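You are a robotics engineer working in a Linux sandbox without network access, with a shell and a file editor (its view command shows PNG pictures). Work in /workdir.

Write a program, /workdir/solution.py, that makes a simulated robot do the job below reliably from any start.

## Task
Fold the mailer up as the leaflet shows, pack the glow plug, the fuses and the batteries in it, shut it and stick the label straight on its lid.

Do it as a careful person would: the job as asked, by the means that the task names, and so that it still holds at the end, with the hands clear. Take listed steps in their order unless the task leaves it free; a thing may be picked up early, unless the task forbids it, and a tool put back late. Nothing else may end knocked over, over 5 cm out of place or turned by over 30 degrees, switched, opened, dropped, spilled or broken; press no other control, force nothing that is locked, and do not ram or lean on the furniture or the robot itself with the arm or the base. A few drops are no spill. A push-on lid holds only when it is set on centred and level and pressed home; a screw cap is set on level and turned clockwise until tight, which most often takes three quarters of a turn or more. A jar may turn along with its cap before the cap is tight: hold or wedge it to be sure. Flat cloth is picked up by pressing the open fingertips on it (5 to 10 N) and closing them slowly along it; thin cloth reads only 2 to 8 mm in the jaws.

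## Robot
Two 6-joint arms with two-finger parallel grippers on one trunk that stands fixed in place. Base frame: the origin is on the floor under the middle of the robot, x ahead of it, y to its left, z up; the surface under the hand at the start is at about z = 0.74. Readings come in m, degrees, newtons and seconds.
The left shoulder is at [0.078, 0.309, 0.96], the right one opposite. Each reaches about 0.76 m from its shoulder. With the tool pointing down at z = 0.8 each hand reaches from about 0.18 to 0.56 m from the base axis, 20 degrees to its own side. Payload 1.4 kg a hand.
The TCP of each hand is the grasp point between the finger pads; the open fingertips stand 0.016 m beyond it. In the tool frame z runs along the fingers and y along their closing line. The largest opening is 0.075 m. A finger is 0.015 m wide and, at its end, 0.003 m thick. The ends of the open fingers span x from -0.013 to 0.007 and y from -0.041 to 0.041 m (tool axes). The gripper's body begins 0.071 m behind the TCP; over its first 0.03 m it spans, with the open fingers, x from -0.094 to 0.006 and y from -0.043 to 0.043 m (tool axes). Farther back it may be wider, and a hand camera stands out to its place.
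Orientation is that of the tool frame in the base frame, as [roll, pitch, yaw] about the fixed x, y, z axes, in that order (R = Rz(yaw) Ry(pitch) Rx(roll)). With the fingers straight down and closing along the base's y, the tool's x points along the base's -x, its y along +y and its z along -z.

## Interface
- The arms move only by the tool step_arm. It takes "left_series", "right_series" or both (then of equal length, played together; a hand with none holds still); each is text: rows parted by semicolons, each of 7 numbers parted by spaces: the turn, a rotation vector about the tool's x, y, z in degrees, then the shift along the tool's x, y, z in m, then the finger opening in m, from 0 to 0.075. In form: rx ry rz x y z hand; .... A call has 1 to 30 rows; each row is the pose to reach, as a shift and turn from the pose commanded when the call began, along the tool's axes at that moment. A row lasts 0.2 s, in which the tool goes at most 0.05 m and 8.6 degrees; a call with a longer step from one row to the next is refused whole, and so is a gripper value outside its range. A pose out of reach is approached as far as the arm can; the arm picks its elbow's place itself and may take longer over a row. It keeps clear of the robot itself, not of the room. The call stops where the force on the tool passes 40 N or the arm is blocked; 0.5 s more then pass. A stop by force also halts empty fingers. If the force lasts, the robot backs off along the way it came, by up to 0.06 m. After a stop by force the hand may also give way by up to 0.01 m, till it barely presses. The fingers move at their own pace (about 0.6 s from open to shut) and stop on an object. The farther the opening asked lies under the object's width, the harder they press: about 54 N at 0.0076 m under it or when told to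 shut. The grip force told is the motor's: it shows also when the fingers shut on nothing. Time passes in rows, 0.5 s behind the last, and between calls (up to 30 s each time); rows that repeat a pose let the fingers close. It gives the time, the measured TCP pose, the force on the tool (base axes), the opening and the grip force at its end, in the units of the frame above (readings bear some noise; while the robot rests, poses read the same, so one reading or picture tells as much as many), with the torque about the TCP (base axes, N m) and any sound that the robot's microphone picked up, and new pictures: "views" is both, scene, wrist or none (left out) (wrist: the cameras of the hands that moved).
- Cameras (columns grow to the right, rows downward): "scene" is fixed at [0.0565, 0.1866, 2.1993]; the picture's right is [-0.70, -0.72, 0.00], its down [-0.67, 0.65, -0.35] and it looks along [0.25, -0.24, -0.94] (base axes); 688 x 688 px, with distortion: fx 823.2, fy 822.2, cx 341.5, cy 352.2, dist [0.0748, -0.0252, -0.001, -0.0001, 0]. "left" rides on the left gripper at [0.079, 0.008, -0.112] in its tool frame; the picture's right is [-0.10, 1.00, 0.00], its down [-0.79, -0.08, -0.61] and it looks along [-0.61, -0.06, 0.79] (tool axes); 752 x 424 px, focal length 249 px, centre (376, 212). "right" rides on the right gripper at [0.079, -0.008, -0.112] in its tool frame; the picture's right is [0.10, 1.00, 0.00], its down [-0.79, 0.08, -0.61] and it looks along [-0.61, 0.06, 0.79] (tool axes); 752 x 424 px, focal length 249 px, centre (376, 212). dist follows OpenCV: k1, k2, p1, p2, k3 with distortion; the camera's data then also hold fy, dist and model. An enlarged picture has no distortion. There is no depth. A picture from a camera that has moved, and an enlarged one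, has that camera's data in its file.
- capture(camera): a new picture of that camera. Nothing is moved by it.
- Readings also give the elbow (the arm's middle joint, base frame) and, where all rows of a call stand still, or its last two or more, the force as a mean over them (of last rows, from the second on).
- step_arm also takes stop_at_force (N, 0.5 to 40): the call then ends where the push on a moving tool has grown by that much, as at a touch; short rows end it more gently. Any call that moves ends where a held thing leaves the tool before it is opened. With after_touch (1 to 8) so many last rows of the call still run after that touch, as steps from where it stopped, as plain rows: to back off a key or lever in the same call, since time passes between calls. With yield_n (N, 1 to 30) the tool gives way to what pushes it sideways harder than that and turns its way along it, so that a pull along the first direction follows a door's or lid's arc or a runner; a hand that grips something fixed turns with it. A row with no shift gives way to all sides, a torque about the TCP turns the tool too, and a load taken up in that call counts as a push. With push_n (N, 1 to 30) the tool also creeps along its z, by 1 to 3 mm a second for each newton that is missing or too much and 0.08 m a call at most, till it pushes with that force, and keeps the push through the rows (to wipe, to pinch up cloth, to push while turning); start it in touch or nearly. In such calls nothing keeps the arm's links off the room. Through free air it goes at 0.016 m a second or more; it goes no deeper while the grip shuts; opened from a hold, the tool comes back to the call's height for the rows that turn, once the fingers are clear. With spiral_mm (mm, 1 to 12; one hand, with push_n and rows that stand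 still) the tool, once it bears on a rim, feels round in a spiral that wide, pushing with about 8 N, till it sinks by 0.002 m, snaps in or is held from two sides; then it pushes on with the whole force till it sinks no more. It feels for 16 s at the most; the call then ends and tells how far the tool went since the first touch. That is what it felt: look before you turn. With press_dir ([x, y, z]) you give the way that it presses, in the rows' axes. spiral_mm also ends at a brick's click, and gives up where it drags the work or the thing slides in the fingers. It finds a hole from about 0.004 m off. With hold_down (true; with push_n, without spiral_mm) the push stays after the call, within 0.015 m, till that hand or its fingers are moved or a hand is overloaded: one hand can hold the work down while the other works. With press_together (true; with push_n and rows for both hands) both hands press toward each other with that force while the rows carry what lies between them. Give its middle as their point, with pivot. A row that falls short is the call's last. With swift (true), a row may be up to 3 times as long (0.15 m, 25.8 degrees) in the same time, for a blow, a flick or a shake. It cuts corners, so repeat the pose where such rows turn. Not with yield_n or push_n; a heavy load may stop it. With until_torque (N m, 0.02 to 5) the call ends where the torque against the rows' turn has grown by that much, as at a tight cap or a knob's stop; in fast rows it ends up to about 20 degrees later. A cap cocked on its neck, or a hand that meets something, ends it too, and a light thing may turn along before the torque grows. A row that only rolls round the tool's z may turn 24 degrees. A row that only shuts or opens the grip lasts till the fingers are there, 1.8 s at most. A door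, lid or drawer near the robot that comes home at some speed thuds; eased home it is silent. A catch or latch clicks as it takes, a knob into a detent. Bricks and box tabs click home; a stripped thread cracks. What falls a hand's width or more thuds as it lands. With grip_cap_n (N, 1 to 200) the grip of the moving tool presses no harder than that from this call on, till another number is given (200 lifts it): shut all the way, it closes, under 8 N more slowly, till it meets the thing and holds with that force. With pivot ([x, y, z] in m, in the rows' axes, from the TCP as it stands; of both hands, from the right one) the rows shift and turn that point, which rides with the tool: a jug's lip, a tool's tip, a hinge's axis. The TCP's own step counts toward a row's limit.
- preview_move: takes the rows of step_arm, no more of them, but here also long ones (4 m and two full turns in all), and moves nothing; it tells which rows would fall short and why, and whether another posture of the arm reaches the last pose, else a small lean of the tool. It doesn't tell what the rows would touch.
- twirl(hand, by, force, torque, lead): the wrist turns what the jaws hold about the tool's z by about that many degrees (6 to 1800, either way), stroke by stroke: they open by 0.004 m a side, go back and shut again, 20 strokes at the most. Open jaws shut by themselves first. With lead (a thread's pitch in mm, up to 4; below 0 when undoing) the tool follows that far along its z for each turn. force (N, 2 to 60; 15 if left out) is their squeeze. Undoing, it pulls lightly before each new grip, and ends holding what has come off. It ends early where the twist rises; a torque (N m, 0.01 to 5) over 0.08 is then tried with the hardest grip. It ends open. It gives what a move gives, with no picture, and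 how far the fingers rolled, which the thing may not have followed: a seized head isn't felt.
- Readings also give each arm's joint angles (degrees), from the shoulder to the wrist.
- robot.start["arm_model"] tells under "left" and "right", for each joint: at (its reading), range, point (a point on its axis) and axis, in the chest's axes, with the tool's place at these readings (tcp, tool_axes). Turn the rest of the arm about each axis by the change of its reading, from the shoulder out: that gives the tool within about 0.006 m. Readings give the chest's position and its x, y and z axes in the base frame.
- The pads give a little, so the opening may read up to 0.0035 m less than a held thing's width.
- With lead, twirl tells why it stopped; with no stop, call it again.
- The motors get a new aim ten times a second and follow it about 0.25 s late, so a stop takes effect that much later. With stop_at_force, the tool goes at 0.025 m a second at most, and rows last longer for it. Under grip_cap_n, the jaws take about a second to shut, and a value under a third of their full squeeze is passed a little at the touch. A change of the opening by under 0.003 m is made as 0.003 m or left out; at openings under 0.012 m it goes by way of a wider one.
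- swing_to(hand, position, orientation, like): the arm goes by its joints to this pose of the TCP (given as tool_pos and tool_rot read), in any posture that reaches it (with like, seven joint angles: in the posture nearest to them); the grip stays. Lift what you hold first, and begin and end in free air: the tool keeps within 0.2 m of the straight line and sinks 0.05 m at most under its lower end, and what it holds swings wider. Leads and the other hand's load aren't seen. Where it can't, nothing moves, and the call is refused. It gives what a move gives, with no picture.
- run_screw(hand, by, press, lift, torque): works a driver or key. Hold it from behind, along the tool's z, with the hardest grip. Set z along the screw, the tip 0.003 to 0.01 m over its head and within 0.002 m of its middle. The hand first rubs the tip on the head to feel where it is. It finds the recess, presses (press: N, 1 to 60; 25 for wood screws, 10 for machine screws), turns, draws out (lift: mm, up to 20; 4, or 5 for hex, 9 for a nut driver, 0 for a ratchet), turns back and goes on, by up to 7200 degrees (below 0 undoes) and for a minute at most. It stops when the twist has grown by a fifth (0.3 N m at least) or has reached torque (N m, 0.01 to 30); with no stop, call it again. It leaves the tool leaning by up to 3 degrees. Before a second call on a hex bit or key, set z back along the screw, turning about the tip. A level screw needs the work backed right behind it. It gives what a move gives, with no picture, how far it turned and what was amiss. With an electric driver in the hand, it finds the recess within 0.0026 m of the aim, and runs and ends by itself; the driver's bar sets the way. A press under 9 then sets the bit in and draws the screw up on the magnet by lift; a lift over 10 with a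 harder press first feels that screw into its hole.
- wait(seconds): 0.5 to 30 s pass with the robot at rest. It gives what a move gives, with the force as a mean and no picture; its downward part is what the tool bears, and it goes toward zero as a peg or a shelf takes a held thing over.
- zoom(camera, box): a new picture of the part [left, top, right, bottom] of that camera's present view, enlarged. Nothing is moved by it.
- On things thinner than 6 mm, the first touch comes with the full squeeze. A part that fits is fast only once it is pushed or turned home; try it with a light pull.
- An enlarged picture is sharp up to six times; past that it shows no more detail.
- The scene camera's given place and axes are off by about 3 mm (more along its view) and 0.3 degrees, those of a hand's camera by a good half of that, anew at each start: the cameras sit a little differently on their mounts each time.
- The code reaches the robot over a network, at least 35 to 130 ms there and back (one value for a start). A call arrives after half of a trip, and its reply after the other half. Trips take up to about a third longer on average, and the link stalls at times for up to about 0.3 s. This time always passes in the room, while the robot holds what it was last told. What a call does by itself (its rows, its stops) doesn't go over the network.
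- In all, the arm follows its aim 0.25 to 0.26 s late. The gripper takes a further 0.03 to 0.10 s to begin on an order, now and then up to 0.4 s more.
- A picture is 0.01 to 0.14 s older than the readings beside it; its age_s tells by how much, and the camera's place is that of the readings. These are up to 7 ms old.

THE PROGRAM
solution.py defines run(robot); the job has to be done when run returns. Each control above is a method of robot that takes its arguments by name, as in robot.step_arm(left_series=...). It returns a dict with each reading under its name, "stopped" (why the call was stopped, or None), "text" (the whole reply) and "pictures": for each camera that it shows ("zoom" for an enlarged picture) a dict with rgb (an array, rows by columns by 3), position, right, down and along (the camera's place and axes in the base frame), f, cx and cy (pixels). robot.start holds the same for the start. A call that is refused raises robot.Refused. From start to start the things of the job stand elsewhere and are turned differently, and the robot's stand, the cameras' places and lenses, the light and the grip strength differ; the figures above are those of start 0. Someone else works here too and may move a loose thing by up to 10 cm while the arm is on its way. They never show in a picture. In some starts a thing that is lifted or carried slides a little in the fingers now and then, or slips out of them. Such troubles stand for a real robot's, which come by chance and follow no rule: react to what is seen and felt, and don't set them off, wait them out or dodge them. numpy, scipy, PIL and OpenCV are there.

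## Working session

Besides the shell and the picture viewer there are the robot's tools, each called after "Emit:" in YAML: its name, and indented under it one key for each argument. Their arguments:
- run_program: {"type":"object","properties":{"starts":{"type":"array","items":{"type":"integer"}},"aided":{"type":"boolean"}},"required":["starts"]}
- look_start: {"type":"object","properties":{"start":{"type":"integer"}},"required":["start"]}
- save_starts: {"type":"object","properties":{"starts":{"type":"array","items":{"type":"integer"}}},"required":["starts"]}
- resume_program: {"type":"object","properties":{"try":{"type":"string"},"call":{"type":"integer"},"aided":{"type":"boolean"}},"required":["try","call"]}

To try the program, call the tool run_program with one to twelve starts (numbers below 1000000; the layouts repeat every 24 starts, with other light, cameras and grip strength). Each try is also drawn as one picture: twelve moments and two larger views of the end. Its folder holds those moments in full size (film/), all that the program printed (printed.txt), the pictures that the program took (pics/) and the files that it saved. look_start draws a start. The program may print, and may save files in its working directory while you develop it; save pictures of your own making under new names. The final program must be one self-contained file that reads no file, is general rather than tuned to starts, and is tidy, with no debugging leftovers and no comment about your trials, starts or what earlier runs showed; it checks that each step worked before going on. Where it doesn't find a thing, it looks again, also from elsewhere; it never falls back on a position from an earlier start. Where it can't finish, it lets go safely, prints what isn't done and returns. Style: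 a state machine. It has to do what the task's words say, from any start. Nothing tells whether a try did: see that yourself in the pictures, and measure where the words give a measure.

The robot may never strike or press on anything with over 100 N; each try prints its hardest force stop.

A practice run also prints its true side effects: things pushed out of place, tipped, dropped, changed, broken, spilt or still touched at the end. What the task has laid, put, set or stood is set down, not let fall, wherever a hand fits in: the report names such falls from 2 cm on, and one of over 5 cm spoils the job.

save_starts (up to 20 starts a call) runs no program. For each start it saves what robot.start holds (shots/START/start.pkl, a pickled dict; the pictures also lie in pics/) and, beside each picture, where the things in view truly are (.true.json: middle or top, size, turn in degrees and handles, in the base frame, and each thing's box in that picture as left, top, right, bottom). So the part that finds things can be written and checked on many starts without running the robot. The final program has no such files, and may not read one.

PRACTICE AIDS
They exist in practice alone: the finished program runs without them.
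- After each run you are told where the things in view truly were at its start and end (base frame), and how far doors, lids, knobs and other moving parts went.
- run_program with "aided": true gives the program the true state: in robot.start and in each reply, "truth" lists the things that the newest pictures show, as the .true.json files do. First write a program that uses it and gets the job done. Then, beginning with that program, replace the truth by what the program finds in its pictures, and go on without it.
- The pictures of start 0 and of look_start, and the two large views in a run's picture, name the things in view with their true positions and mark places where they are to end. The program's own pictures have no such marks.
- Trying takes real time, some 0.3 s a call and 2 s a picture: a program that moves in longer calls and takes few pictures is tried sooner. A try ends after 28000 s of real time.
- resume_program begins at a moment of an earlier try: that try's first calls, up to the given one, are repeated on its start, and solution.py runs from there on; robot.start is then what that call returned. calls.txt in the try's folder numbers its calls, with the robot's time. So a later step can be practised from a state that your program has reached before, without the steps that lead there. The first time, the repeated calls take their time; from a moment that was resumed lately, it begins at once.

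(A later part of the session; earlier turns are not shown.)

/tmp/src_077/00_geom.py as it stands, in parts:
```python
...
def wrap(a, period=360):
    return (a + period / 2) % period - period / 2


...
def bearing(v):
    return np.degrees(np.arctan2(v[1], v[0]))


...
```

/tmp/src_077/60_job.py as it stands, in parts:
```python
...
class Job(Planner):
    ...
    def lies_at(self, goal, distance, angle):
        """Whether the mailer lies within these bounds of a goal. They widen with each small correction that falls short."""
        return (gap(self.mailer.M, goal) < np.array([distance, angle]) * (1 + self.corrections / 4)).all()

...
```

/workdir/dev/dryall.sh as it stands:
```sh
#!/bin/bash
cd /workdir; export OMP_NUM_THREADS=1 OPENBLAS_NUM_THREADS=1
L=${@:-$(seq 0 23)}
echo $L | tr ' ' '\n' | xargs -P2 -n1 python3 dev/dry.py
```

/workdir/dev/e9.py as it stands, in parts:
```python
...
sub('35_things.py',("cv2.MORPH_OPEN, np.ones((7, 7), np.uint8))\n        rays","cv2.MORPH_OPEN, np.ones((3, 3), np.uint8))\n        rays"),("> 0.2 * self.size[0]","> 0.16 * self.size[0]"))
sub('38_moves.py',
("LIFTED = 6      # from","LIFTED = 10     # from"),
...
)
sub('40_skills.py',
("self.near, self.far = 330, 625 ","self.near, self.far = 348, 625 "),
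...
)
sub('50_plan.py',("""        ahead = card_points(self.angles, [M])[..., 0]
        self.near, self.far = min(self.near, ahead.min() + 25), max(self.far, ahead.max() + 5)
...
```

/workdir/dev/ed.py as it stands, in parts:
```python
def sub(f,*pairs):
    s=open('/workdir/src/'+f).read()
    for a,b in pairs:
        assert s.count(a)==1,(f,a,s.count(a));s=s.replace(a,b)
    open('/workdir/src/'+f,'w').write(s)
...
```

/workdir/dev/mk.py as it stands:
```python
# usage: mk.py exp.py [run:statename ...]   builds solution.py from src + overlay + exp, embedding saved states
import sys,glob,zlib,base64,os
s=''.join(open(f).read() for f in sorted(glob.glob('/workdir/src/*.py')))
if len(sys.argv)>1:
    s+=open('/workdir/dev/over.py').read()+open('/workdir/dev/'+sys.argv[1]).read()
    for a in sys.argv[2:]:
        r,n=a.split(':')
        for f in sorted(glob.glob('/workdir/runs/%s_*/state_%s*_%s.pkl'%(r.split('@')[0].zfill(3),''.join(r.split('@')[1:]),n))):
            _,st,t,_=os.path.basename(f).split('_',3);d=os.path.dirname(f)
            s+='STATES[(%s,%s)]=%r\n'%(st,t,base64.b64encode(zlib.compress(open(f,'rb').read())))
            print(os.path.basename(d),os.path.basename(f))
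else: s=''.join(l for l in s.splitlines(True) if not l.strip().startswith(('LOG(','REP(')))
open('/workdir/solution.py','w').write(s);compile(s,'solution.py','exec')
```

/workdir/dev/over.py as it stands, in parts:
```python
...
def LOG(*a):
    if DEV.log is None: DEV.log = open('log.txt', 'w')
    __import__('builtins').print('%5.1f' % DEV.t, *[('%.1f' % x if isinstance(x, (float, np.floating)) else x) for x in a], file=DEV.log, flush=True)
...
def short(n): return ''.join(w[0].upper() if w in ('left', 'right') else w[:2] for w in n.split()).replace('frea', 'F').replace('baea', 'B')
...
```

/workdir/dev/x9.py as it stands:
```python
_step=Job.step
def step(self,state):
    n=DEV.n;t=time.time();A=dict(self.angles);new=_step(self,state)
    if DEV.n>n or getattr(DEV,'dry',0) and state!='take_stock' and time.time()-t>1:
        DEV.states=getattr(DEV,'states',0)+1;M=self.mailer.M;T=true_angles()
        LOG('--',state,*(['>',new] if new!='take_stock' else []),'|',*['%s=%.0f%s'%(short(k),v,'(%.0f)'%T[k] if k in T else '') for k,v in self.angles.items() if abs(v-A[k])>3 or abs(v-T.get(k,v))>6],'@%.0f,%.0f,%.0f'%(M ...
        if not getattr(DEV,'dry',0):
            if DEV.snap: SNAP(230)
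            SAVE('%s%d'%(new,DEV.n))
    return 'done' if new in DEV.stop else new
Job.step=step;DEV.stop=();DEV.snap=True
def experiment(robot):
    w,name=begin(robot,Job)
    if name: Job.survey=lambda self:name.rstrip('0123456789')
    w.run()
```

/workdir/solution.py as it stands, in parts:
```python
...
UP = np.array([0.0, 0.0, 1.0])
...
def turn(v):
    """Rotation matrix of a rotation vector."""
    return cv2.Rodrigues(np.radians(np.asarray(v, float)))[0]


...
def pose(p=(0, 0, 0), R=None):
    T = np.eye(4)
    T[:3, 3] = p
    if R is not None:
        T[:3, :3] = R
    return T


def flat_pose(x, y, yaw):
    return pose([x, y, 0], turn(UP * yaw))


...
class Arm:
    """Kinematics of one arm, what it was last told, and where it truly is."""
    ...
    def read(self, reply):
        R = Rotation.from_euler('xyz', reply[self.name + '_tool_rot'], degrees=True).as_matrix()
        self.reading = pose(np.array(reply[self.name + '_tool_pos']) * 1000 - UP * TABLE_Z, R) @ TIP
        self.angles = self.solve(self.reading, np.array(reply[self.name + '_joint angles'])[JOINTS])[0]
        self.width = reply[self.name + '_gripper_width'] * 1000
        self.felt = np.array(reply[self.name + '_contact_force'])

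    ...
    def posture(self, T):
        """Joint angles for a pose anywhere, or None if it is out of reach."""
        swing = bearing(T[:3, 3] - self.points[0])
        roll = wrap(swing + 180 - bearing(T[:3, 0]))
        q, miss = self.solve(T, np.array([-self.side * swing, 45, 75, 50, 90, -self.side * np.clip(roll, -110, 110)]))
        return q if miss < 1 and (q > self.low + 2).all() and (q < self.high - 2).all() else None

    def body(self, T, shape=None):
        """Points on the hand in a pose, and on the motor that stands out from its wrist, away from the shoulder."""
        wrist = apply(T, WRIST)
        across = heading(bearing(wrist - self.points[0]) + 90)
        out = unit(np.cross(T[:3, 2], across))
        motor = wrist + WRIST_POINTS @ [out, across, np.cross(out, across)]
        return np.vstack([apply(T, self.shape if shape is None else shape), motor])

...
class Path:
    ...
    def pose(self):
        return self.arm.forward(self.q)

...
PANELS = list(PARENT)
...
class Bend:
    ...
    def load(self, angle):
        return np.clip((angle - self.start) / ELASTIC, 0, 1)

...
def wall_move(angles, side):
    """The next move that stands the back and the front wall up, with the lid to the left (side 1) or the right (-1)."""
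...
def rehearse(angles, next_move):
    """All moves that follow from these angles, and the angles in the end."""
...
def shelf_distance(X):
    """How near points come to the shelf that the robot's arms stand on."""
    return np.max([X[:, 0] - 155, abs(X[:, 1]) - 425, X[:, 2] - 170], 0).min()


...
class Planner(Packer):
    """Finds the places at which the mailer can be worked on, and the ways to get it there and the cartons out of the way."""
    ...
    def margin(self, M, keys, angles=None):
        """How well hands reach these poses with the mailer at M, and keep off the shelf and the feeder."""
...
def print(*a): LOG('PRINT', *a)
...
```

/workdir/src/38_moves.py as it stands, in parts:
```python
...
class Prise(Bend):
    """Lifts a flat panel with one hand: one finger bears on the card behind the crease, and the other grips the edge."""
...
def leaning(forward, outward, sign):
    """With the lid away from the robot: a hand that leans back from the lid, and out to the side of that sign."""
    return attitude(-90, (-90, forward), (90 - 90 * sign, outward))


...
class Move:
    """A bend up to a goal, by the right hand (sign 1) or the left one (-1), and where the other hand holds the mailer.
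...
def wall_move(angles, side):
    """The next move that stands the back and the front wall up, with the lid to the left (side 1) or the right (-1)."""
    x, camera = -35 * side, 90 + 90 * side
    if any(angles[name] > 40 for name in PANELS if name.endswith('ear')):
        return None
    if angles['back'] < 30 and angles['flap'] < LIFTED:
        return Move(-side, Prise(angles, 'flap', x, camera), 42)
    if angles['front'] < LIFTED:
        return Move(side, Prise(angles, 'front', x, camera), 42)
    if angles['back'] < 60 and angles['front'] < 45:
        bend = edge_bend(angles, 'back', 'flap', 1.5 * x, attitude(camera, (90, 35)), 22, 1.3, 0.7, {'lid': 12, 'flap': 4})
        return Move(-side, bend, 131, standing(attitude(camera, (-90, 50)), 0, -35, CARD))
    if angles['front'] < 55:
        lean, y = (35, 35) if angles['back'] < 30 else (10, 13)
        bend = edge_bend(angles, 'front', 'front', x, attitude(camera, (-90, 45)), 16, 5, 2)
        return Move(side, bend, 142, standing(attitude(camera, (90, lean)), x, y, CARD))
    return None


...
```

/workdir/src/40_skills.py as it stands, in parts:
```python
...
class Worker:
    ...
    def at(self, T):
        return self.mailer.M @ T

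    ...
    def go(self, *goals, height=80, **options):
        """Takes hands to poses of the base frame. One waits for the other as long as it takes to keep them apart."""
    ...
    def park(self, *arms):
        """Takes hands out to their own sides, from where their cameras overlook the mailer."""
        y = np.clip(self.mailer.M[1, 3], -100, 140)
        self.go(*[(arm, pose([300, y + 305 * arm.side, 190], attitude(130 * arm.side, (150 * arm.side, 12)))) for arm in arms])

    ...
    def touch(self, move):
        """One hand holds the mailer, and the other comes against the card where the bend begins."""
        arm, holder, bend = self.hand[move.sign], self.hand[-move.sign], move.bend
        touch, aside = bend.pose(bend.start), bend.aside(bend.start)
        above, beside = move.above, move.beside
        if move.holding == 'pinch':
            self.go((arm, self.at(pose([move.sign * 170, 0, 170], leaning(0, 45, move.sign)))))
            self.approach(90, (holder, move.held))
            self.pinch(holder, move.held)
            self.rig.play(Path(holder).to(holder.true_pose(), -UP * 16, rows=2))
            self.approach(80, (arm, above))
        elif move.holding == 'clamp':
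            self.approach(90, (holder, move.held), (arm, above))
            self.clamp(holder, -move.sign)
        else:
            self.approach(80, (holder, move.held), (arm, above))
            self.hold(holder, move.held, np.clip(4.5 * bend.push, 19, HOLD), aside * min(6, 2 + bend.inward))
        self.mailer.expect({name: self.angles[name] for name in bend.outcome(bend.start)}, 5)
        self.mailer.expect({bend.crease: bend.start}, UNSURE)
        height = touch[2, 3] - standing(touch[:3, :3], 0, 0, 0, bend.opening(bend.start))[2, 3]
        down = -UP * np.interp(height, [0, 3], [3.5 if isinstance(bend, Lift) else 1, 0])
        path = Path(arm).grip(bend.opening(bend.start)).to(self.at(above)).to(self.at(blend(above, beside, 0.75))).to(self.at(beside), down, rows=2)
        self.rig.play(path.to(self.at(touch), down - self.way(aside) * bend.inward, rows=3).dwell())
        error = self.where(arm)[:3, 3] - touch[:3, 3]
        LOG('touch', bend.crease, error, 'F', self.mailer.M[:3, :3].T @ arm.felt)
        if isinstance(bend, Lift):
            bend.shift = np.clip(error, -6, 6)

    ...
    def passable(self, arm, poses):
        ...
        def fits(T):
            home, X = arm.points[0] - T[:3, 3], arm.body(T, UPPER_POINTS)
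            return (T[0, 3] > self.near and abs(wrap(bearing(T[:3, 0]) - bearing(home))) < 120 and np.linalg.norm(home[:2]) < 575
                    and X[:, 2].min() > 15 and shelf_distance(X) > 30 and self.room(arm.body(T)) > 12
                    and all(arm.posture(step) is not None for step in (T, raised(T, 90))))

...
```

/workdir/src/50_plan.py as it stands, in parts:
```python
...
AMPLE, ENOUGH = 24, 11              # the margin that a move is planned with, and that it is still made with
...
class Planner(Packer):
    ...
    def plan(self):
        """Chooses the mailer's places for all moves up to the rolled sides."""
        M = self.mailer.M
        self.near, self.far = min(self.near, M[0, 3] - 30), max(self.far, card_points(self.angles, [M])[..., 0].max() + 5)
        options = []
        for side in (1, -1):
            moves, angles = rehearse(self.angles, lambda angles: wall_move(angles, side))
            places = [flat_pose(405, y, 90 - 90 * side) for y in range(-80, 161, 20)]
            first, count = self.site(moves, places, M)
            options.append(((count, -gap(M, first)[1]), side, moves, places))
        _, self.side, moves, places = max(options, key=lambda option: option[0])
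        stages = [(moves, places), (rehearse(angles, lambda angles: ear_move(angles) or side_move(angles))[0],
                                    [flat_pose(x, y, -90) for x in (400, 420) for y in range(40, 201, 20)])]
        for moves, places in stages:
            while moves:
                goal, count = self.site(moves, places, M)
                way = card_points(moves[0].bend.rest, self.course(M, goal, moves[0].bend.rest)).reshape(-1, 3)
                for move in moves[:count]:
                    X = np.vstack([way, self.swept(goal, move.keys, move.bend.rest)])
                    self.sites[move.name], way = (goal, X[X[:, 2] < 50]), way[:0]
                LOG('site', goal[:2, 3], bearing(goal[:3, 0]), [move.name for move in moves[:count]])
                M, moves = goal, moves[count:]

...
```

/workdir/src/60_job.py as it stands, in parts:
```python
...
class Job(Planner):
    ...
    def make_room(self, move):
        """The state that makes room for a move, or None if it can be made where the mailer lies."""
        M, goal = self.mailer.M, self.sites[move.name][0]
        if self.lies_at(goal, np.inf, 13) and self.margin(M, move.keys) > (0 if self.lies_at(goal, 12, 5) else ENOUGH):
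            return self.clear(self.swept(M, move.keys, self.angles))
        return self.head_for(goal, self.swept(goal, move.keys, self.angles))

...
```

```bash
cd /workdir; for n in 3 7; do grep "site\|move \[\|tracks\|TROUB\|drag" /tmp/dry/start$n/log.txt | sed -E 's/array\(//g; s/\]\)/]/g; s/ +/ /g; s/\[ /[/g; s/ \]/]/g; s/([0-9])\.[0-9]?([] ,])/\1\2/g' | cut -c1-210 | head -20; echo; done
```

```text
 0 site [405 100] 180 ['bending the flap to 42 degrees', 'bending the front to 42 degrees', 'bending the back to 131 degrees', 'bending the front to 142 degrees']
 0 site [400 100] -90 ['bending the right back ear to 150 degrees', 'bending the right front ear to 150 degrees', 'bending the left back ear to 150 degrees', 'bending the left front ear to 150 degrees', 'bendin
 0 site [400 160] -90 ['bending the right outer to 70 degrees', 'bending the right outer to 250 degrees', 'bending the left outer to 17 degrees', 'bending the left outer to 70 degrees', 'bending the left outer 
 0 move [462 120] -92 -> [405 100] -180.0
 1 tracks ('left', [0, -0], [462, 120], [365 , 61], 7, 156, 22)
 11 move [384 73] -92 -> [405 100] 180.0
 11 tracks ('left', [-188, 0], [391, 261], [540 , 225], 9, 173, 22) ('right', [100, 180], [560, -33], [440, -99], 9, -152, 22)
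 23 move [390 97] -130 -> [405 100] 180.0
 23 tracks ('left', [-112, -84], [398, 237], [520, 206], 9, 170, 22) ('right', [0, 248], [580 , -62], [441, -135], 9, -155, 22)
 35 move [408 111] -166 -> [405 100] 180.0
 35 tracks ('left', [-112, -84], [496, 220], [530, 197], 4, 170, 22) ('right', [0, 248], [468, -128], [418, -135], 4, -157, 22)
111 move [415 113] -177 -> [400 100] -90.0
125 move [408 107] -136 -> [400 100] -90.0
125 TROUBLE move_mailer the mailer is out of reach
135 move [408 107] -136 -> [400 100] -90.0
135 TROUBLE move_mailer the mailer is out of reach
142 move [408 107] -136 -> [400 100] -90.0
142 TROUBLE move_mailer the mailer is out of reach
149 move [408 107] -136 -> [400 100] -90.0
149 TROUBLE move_mailer the mailer is out of reach

 0 site [405 140] 180 ['bending the flap to 42 degrees']
 0 site [405 140] 180 ['bending the front to 42 degrees']
 0 site [405 140] 180 ['bending the back to 131 degrees']
 0 site [405 120] 180 ['bending the front to 142 degrees']
 0 site [400 120] -90 ['bending the right back ear to 150 degrees', 'bending the right front ear to 150 degrees', 'bending the left back ear to 150 degrees', 'bending the left front ear to 150 degrees', 'bendin
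 0 site [400 160] -90 ['bending the right outer to 70 degrees', 'bending the right outer to 250 degrees', 'bending the left outer to 17 degrees', 'bending the left outer to 70 degrees', 'bending the left outer 
 0 drag batteries [464 328] [519 390] [110]
 8 dragged [519 390 8] 17.6
 10 move [534 50] 91 -> [405 140] -180.0
 11 tracks ('left', [0, 0], [534, 50], [445 , 100], 6, 152, 22)
 22 move [462 90] 91 -> [405 140] 180.0
 22 tracks ('left', [112, -84], [544, 203], [421, 257], 9, 169, 22) ('right', [-112, 84], [380, -22], [477, -17], 9, -139, 22)
 33 move [452 113] 129 -> [405 140] 180.0
 33 tracks ('left', [45, -84], [488, 202], [388, 216], 9, 167, 22) ('right', [-100, 180], [376, -77], [507, -60], 9, -145, 22)
 44 move [429 127] 165 -> [405 140] 180.0
 44 tracks ('left', [-112, -84], [558, 182], [532, 213], 4, 167, 22) ('right', [0, 248], [369, -112], [420, -118], 4, -149, 22)
 82 move [421 129] 177 -> [405 140] 177.2
 83 tracks ('left', [0, 0], [421, 129], [405, 140], 2, 155, 22)
112 move [408 137] 177 -> [405 120] 177.2
114 tracks ('left', [0, 0], [408, 137], [405, 120], 2, 155, 22)
```

```bash
cd /workdir; python3 - <<'E'
import sys;sys.path.insert(0,'/workdir/dev')
from ed import sub,cut
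sub('40_skills.py',("return (T[0, 3] > self.near and abs(wrap(","return (abs(wrap("))
E
python3 dev/mk.py x9.py; time dev/dryall.sh; dev/drysum.sh
```

```text
Still running in the background as job /tmp/bash_jobs.1000/1b842c417089 (pid 4797).
```

```bash
cat /tmp/bash_jobs.1000/1b842c417089/stdout | cut -c1-200
```

```text
L0 t=653.2  drags=5 moves=9 hands=23, shelf= 
L1 t=111.0  drags=2 moves=8 hands= shelf= 111.0 TRACE [('run', 2685), ('experiment', 2701), ('run', 2242), ('step', 2689), ('step', 2251), ('move_mailer', 2340)] IndexError: list index out of range
L2 t=623.6  drags=3 moves=7 hands=21, shelf= 
L3 t=601.0  drags=0 moves=8 hands=12,15,19, shelf= 
L4 t=619.6  drags=2 moves=8 hands= shelf= 
L5 t=607.6  drags=3 moves=7 hands=24, shelf= 
L6 t=408.0  drags=2 moves=9 hands=14,17,21, shelf= 401.2 PRINT Stopped: bending the left outer to 250 degrees: it does not succeed
365.6 TROUBLE roll_sides the left hand cannot reach its place
L7 t=632.8  drags=2 moves=9 hands=9,22,24, shelf= 
L8 t= 91.0  drags=1 moves=7 hands= shelf=  91.0 TRACE [('run', 2685), ('experiment', 2701), ('run', 2242), ('step', 2689), ('step', 2251), ('move_mailer', 2340)] IndexError: list index out of range
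L9 t= 92.8  drags=1 moves=6 hands= shelf=  92.8 TRACE [('run', 2685), ('experiment', 2701), ('run', 2242), ('step', 2689), ('step', 2251), ('move_mailer', 2340)] IndexError: list index out of range
L10 t=602.8  drags=3 moves=5 hands=11,18,18, shelf= 
L11 t=601.6  drags=1 moves=8 hands=19, shelf= 
L12 t=624.6  drags=3 moves=7 hands= shelf= 
L13 t=128.4  drags=2 moves=8 hands= shelf= 128.4 TRACE [('run', 2685), ('experiment', 2701), ('run', 2242), ('step', 2689), ('step', 2251), ('move_mailer', 2340)] IndexError: list index out of range
L14 t=655.2  drags=2 moves=11 hands= shelf= 
L15 t=389.6  drags=2 moves=7 hands= shelf= 382.8 PRINT Stopped: bending the left outer to 250 degrees: it does not succeed
347.2 TROUBLE roll_sides the left hand cannot reach its place
L16 t=361.8  drags=1 moves=6 hands= shelf= 355.0 PRINT Stopped: bending the left outer to 250 degrees: it does not succeed
319.4 TROUBLE roll_sides the left hand cannot reach its place
L17 t=578.0  drags=1 moves=6 hands= shelf= 
L18 t=627.6  drags=1 moves=10 hands=15, shelf= 
L19 t=564.2  drags=0 moves=6 hands= shelf= 
L20 t=599.2  drags=3 moves=5 hands= shelf= 
L21 t=615.2  drags=1 moves=9 hands=21, shelf= 
L22 t=640.4  drags=4 moves=8 hands=6, shelf= 
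L23 t=611.8  drags=3 moves=6 hands=16, shelf= 
```

```bash
cd /workdir; for n in 1 8 9 13; do grep "site\|move \[\|^ *[0-9.]* --" /tmp/dry/start$n/log.txt | sed -E 's/array\(//g; s/\]\)/]/g; s/ +/ /g; s/\[ /[/g; s/ \]/]/g; s/([0-9])\.[0-9]?([] ,])/\1\2/g; s/bending the //g; s/ degrees//g' | cut -c1-150 | grep "site \[405\|raise\|move \[" | tail -7; echo; done
cat > dev/t33.py <<'E'
import pickle,numpy as np,itertools
G={};exec(compile(open('/workdir/solution.py').read(),'solution.py','exec'),G);G.pop('print');globals().update(G)
start=pickle.load(open('/workdir/shots/0/start.pkl','rb'))
arms={1:Arm('right',start),-1:Arm('left',start)}
A={n:0. for n in PANELS[1:]}
def mg(M,sign,T):
    a=arms[sign];q=a.posture(M@T)
    return -99 if q is None else int(min(3*np.minimum(q-a.low,a.high-q).min(),shelf_distance(a.body(M@T)),99))
for side in (1,-1):
  moves,B=rehearse(A,lambda a:wall_move(a,side))
  for m in moves:
    for y in (-40,40,120):
        M=flat_pose(405,y,90-90*side);print(side,m.name[12:],y,[mg(M,*k) for k in m.keys])
E
python3 dev/t33.py
```

```text
 47 move [436 118] 14 -> [405 120] 0.0
 70 -- raise_walls | fl=17 @428,117,3 c50
 70 move [428 116] 2 -> [405 -20] 2.9
 82 move [409 7] 2 -> [405 -20] 2.9
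 91 move [406 -14] 2 -> [405 -20] 2.9
102 move [405 -18] 2 -> [405 -20] 2.9
111 move [405 -19] 2 -> [405 -19] 2.9

 26 move [394 76] -56 -> [405 60] 0.0
 38 move [411 59] -20 -> [405 60] 0.0
 60 -- raise_walls | fl=17 @421,57,-4 c39
 60 move [421 57] -4 -> [405 -20] -4.0
 71 move [408 -4] -4 -> [405 -20] -4.0
 82 move [405 -16] -4 -> [405 -20] -4.0
 91 move [405 -19] -4 -> [405 -19] -4.0

 24 move [396 115] -141 -> [405 140] 180.0
 50 -- raise_walls | fl=17 @414,125,-173 c33
 64 -- raise_walls | fr=17 @414,125,-173 c41
 64 move [413 125] -172 -> [405 140] 180.0
 74 move [417 125] -178 -> [405 140] -178.5
 84 move [407 137] -178 -> [405 140] -178.5
 92 move [405 139] -178 -> [405 139] -178.5

 62 move [373 123] -137 -> [405 140] 180.0
 74 move [392 134] -171 -> [405 140] 180.0
 96 -- raise_walls | fl=17 @396,135,-178 c64
111 -- raise_walls | fr=17 @396,135,-178 c72
111 move [396 135] -178 -> [405 140] -178.4
120 move [403 139] -178 -> [405 140] -178.4
128 move [404 139] -178 -> [404 139] -178.4

1 flap to 42 degrees -40 [99, 99, 99, 75, 99, 99]
1 flap to 42 degrees 40 [99, 99, 99, 99, 99, 99]
1 flap to 42 degrees 120 [99, 99, 99, 99, 99, 99]
1 front to 42 degrees -40 [99, 99, 78, 27, 99, 99]
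1 front to 42 degrees 40 [99, 88, 30, -99, 99, 96]
1 front to 42 degrees 120 [99, 33, -99, -99, 99, 70]
1 back to 131 degrees -40 [97, 97, 99, 97, 97, 97, 99, 99]
1 back to 131 degrees 40 [97, 84, 99, 97, 97, 75, 99, 99]
1 back to 131 degrees 120 [97, 52, 88, 97, 94, 39, 99, 99]
1 front to 142 degrees -40 [99, 99, 99, 99, 99, 99, 99, 99]
1 front to 142 degrees 40 [99, 99, 99, 99, 99, 99, 99, 99]
1 front to 142 degrees 120 [99, 99, 99, 99, 99, 99, 99, 99]
-1 flap to 42 degrees -40 [99, 99, 99, 99, 99, 99]
-1 flap to 42 degrees 40 [99, 99, 99, 75, 99, 99]
-1 flap to 42 degrees 120 [99, 99, 79, 28, 99, 99]
-1 front to 42 degrees -40 [99, 88, 30, -99, 99, 96]
-1 front to 42 degrees 40 [99, 99, 78, 27, 99, 99]
-1 front to 42 degrees 120 [99, 99, 99, 73, 99, 99]
-1 back to 131 degrees -40 [97, 84, 99, 97, 97, 76, 99, 99]
-1 back to 131 degrees 40 [97, 97, 99, 97, 97, 97, 99, 99]
-1 back to 131 degrees 120 [97, 97, 99, 71, 97, 97, 99, 99]
-1 front to 142 degrees -40 [99, 99, 99, 99, 99, 99, 99, 99]
-1 front to 142 degrees 40 [99, 99, 99, 99, 99, 99, 99, 99]
-1 front to 142 degrees 120 [99, 99, 99, 99, 99, 90, 88, 57]
```

```bash
cd /workdir; cat > dev/t33.py <<'E'
import pickle,numpy as np,itertools,glob,json,sys
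G={};exec(compile(open('/workdir/solution.py').read(),'solution.py','exec'),G);G.pop('print');globals().update(G)
A={n:0. for n in PANELS[1:]}
class R: pass
for n in map(int,sys.argv[1:]):
  r=R();r.start=pickle.load(open('/workdir/shots/%d/start.pkl'%n,'rb'));w=Planner(r)
  truth={t['name']:t for f in glob.glob('/workdir/shots/%d/pics/*.true.json'%(n%24)) for t in json.load(open(f))['things']}
  t=truth['label'];w.label.T=pose(np.array(t['centre'])*1000-UP*740,turn(UP*t['yaw']));print('L',n,w.label.T[:2,3],t['yaw'],truth['mailer']['yaw'])
  for side in (1,-1):
    moves,B=rehearse(A,lambda a:wall_move(a,side))
    for m in moves:
        print('  ',side,m.name[12:].ljust(22),*[[int(w.margin(flat_pose(x,y,90-90*side),m.keys,m.bend.rest)) for y in (-60,-20,20,60,100,140,180)] for x in (405,)],'|',[int(w.margin(flat_pose(380,y,90-90*side),m.keys,m.bend.rest)) for y in (-60,-20,20,60,100,140,180)])
E
python3 dev/t33.py 1 9 13 | sed 's/-100/ x/g'
```

```text
L 1 [ 406. -225.] -120.0 53.0
   1 flap to 42 degrees     [0, 22, 32, 32, 32, 32, 32] | [0, 7, 7, 7, 7, 7, 7]
   1 front to 42 degrees    [0, 0,  x,  x,  x,  x,  x] | [0, 0,  x,  x,  x,  x,  x]
   1 back to 131 degrees    [0, 0, 12, 32, 32, 29, 6] | [0, 0, 7, 7, 7, 7, 7]
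   1 front to 142 degrees   [0, 0, 0, 0, 18, 32, 32] | [0, 0, 0, 0, 7, 7, 7]
   -1 flap to 42 degrees     [0, 0, 0, 0, 0, 0,  x] | [0, 0, 0, 0, 0, 0,  x]
   -1 front to 42 degrees    [ x,  x, 0, 0, 0, 16, 32] | [ x,  x, 0, 0, 0, 7, 7]
   -1 back to 131 degrees    [0, 0, 0, 0, 0, 0,  x] | [0, 0, 0, 0, 0, 0,  x]
   -1 front to 142 degrees   [16, 32, 32, 32, 32,  x,  x] | [7, 7, 7, 7, 7, 7,  x]
L 9 [ 485. -282.] -83.0 -142.0
   1 flap to 42 degrees     [32, 32, 32, 32, 32, 32, 32] | [7, 7, 7, 7, 7, 7, 7]
   1 front to 42 degrees    [7, 12,  x,  x,  x,  x,  x] | [7, 7,  x,  x,  x,  x,  x]
   1 back to 131 degrees    [3, 25, 32, 32, 32, 29,  x] | [7, 7, 7, 7, 7, 7, 7]
   1 front to 142 degrees   [0, 0, 17, 32, 32, 32, 32] | [0, 0, 7, 7, 7, 7, 7]
   -1 flap to 42 degrees     [0, 0, 0, 0, 5, 14,  x] | [0, 0, 0, 5, 7, 7,  x]
   -1 front to 42 degrees    [ x,  x, 0, 9, 32, 32, 32] | [ x,  x, 0, 7, 7, 7, 7]
   -1 back to 131 degrees    [0, 0, 0, 0, 0, 0,  x] | [0, 0, 0, 7, 7, 7,  x]
   -1 front to 142 degrees   [32, 32, 32, 32, 32,  x,  x] | [7, 7, 7, 7, 7, 7,  x]
L 13 [ 493. -258.] -57.0  x.0
   1 flap to 42 degrees     [0, 29, 32, 32, 32, 32, 32] | [7, 7, 7, 7, 7, 7, 7]
   1 front to 42 degrees    [0, 10,  x,  x,  x,  x,  x] | [5, 7,  x,  x,  x,  x,  x]
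   1 back to 131 degrees    [0, 12, 32, 32, 32, 28,  x] | [0, 7, 7, 7, 7, 7, 7]
   1 front to 142 degrees   [0, 0, 0, 32, 32, 32, 32] | [0, 0, 7, 7, 7, 7, 7]
   -1 flap to 42 degrees     [0, 0, 0, 0, 0, 10,  x] | [0, 0, 0, 0, 4, 7,  x]
   -1 front to 42 degrees    [ x,  x, 0, 0, 23, 32, 32] | [ x,  x, 0, 4, 7, 7, 7]
   -1 back to 131 degrees    [0, 0, 0, 0, 0, 0,  x] | [0, 0, 0, 4, 3, 2,  x]
   -1 front to 142 degrees   [20, 32, 32, 32, 32,  x,  x] | [7, 7, 7, 7, 7, 7,  x]
```

```bash
cd /workdir; python3 - <<'E'
import sys;sys.path.insert(0,'/workdir/dev')
from ed import sub,cut
sub('38_moves.py',("return Move(side, Prise(angles, 'front', x, camera), 42)","return Move(-side, Prise(angles, 'front', x, camera), 42)"))
sub('40_skills.py',("            self.go((arm, self.at(pose([move.sign * 170, 0, 170], leaning(0, 45, move.sign)))))\n","            self.park(arm)\n"))
sub('60_job.py',("""        if self.lies_at(goal, np.inf, 13) and self.margin(M, move.keys) > (0 if self.lies_at(goal, 12, 5) else ENOUGH):
""","""        needed = 0 if self.lies_at(goal, 12, 5) else ENOUGH
        if self.lies_at(goal, 6, 4) or self.lies_at(goal, np.inf, 13) and self.margin(M, move.keys) > needed:
"""))
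sub('50_plan.py',("LOG('site', goal[:2, 3], bearing(goal[:3, 0]), [move.name for move in moves[:count]])","LOG('site', goal[:2, 3], bearing(goal[:3, 0]), [(short(move.bend.crease), move.goal, int(self.margin(goal, move.keys, move.bend.rest))) for move in moves[:count]])"))
E
python3 dev/mk.py x9.py; time dev/dryall.sh 1 6 8 9 13 15 16 22 3 7; dev/drysum.sh 1 6 8 9 13 15 16 22 3 7; grep -h site /tmp/dry/start{1,6,13,16}/log.txt | tr -d "'" | cut -c1-200
```

```text
L1 t=605.6  drags=2 moves=6 hands=10,15,18, shelf= 
L6 t=610.8  drags=2 moves=7 hands=5,6,12, shelf= 
L8 t=608.4  drags=2 moves=7 hands=15,20,21, shelf=9,9, 
L9 t=606.6  drags=2 moves=7 hands=21,21, shelf= 
L13 t=662.6  drags=3 moves=10 hands=17,20,22, shelf= 
L15 t=617.8  drags=2 moves=7 hands=24, shelf= 
L16 t=576.0  drags=1 moves=5 hands= shelf= 
L22 t=634.8  drags=3 moves=8 hands=6,17,19, shelf= 
L3 t=585.2  drags=1 moves=6 hands=8,13,16, shelf= 
L7 t=607.8  drags=2 moves=7 hands=9,13,18, shelf= 
  0.0 site [405. 120.] 0.0 [(fl, 42, 32), (fr, 42, 32), (ba, 131, 32), (fr, 142, 29)]
  0.0 site [400. 120.] -90.0 [(RB, 150, 41), (RF, 150, 24), (LB, 150, 31), (LF, 150, 24)]
  0.0 site [420. 200.] -90.0 [(Rou, 17, 51), (Rou, 70, 43)]
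  0.0 site [400. 200.] -90.0 [(Rou, 250, 16)]
  0.0 site [400. 200.] -90.0 [(Lou, 17, 81), (Lou, 70, 44), (Lou, 250, 53)]
  0.0 site [405. 120.] 0.0 [(fl, 42, 32), (fr, 42, 32), (ba, 131, 32), (fr, 142, 32)]
  0.0 site [400. 120.] -90.0 [(RB, 150, 74), (RF, 150, 24), (LB, 150, 30), (LF, 150, 24), (Rou, 17, 37)]
  0.0 site [400. 200.] -90.0 [(Rou, 70, 78), (Rou, 250, 50), (Lou, 17, 81), (Lou, 70, 44), (Lou, 250, 53)]
  0.0 site [405.  60.] 0.0 [(fl, 42, 32), (fr, 42, 32), (ba, 131, 32), (fr, 142, 32)]
  0.0 site [400. 120.] -90.0 [(RB, 150, 35), (RF, 150, 24), (LB, 150, 30), (LF, 150, 24)]
  0.0 site [400. 180.] -90.0 [(Rou, 17, 70), (Rou, 70, 45), (Rou, 250, 51), (Lou, 17, 81), (Lou, 70, 52), (Lou, 250, 53)]
  0.0 site [405. 120.] 0.0 [(fl, 42, 32), (fr, 42, 32), (ba, 131, 32), (fr, 142, 32)]
  0.0 site [400. 120.] -90.0 [(RB, 150, 54), (RF, 150, 24), (LB, 150, 31), (LF, 150, 24), (Rou, 17, 31)]
  0.0 site [400. 180.] -90.0 [(Rou, 70, 59), (Rou, 250, 44), (Lou, 17, 81), (Lou, 70, 52), (Lou, 250, 53)]
real	4m45.973s
user	9m6.037s
sys	0m2.083s
```

```bash
cd /workdir; for n in 1 6 8 9 13 22 3 7; do awk '/!hands|!shelf/{w=w" "$2$3"@"$5$6} /^ *[0-9.]+ --/{if(w)print "L'$n'",$3,$5,$6,w;w=""}' /tmp/dry/start$n/log.txt | cut -c1-140; done
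```

```text
L1 raise_walls fr=78 @428,117,3  !hands24@3/4 !hands15@2/3 !hands10@0/2 !hands19@0/8
L1 lay_label @424,-5,-90 c349  !hands18@1/12
L6 raise_walls fr=78 @419,114,-2  !hands17@3/4 !hands6@2/3 !hands5@0/2 !hands12@0/8
L6 lay_label @424,-5,-90 c354  !hands14@1/11
L8 raise_walls fr=78 @421,57,-4  !hands20@2/3 !hands15@1/2 !hands24@0/8
L8 pack pack |  !shelf9@13 !shelf9@0 !shelf9@0 !shelf9@0 !shelf9@0
L8 set_carton_in check_packing |  !shelf9@1
L8 lay_label @425,-73,-90 c355  !hands21@1/12
L9 raise_walls fr=78 @409,40,-5  !hands21@1/2
L9 lay_label @424,-5,-90 c354  !hands21@1/12
L13 raise_walls fr=78 @397,51,-5  !hands22@2/3 !hands17@1/2
L13 lay_label @425,-37,-90 c387  !hands20@1/12
L22 raise_walls fr=78 @405,36,-5  !hands19@2/3 !hands17@1/2 !hands23@0/8
L22 lay_label @425,-125,-90 c373  !hands6@0/11
L3 raise_walls fr=78 @415,111,-4  !hands21@3/4 !hands13@2/3 !hands8@0/2 !hands16@0/8
L3 lay_label @424,-5,-90 c337  !hands19@1/12
L7 raise_walls fr=78 @408,58,3  !hands18@2/3 !hands13@1/2 !hands22@0/8
L7 lay_label @424,-5,-90 c357  !hands9@1/12
```

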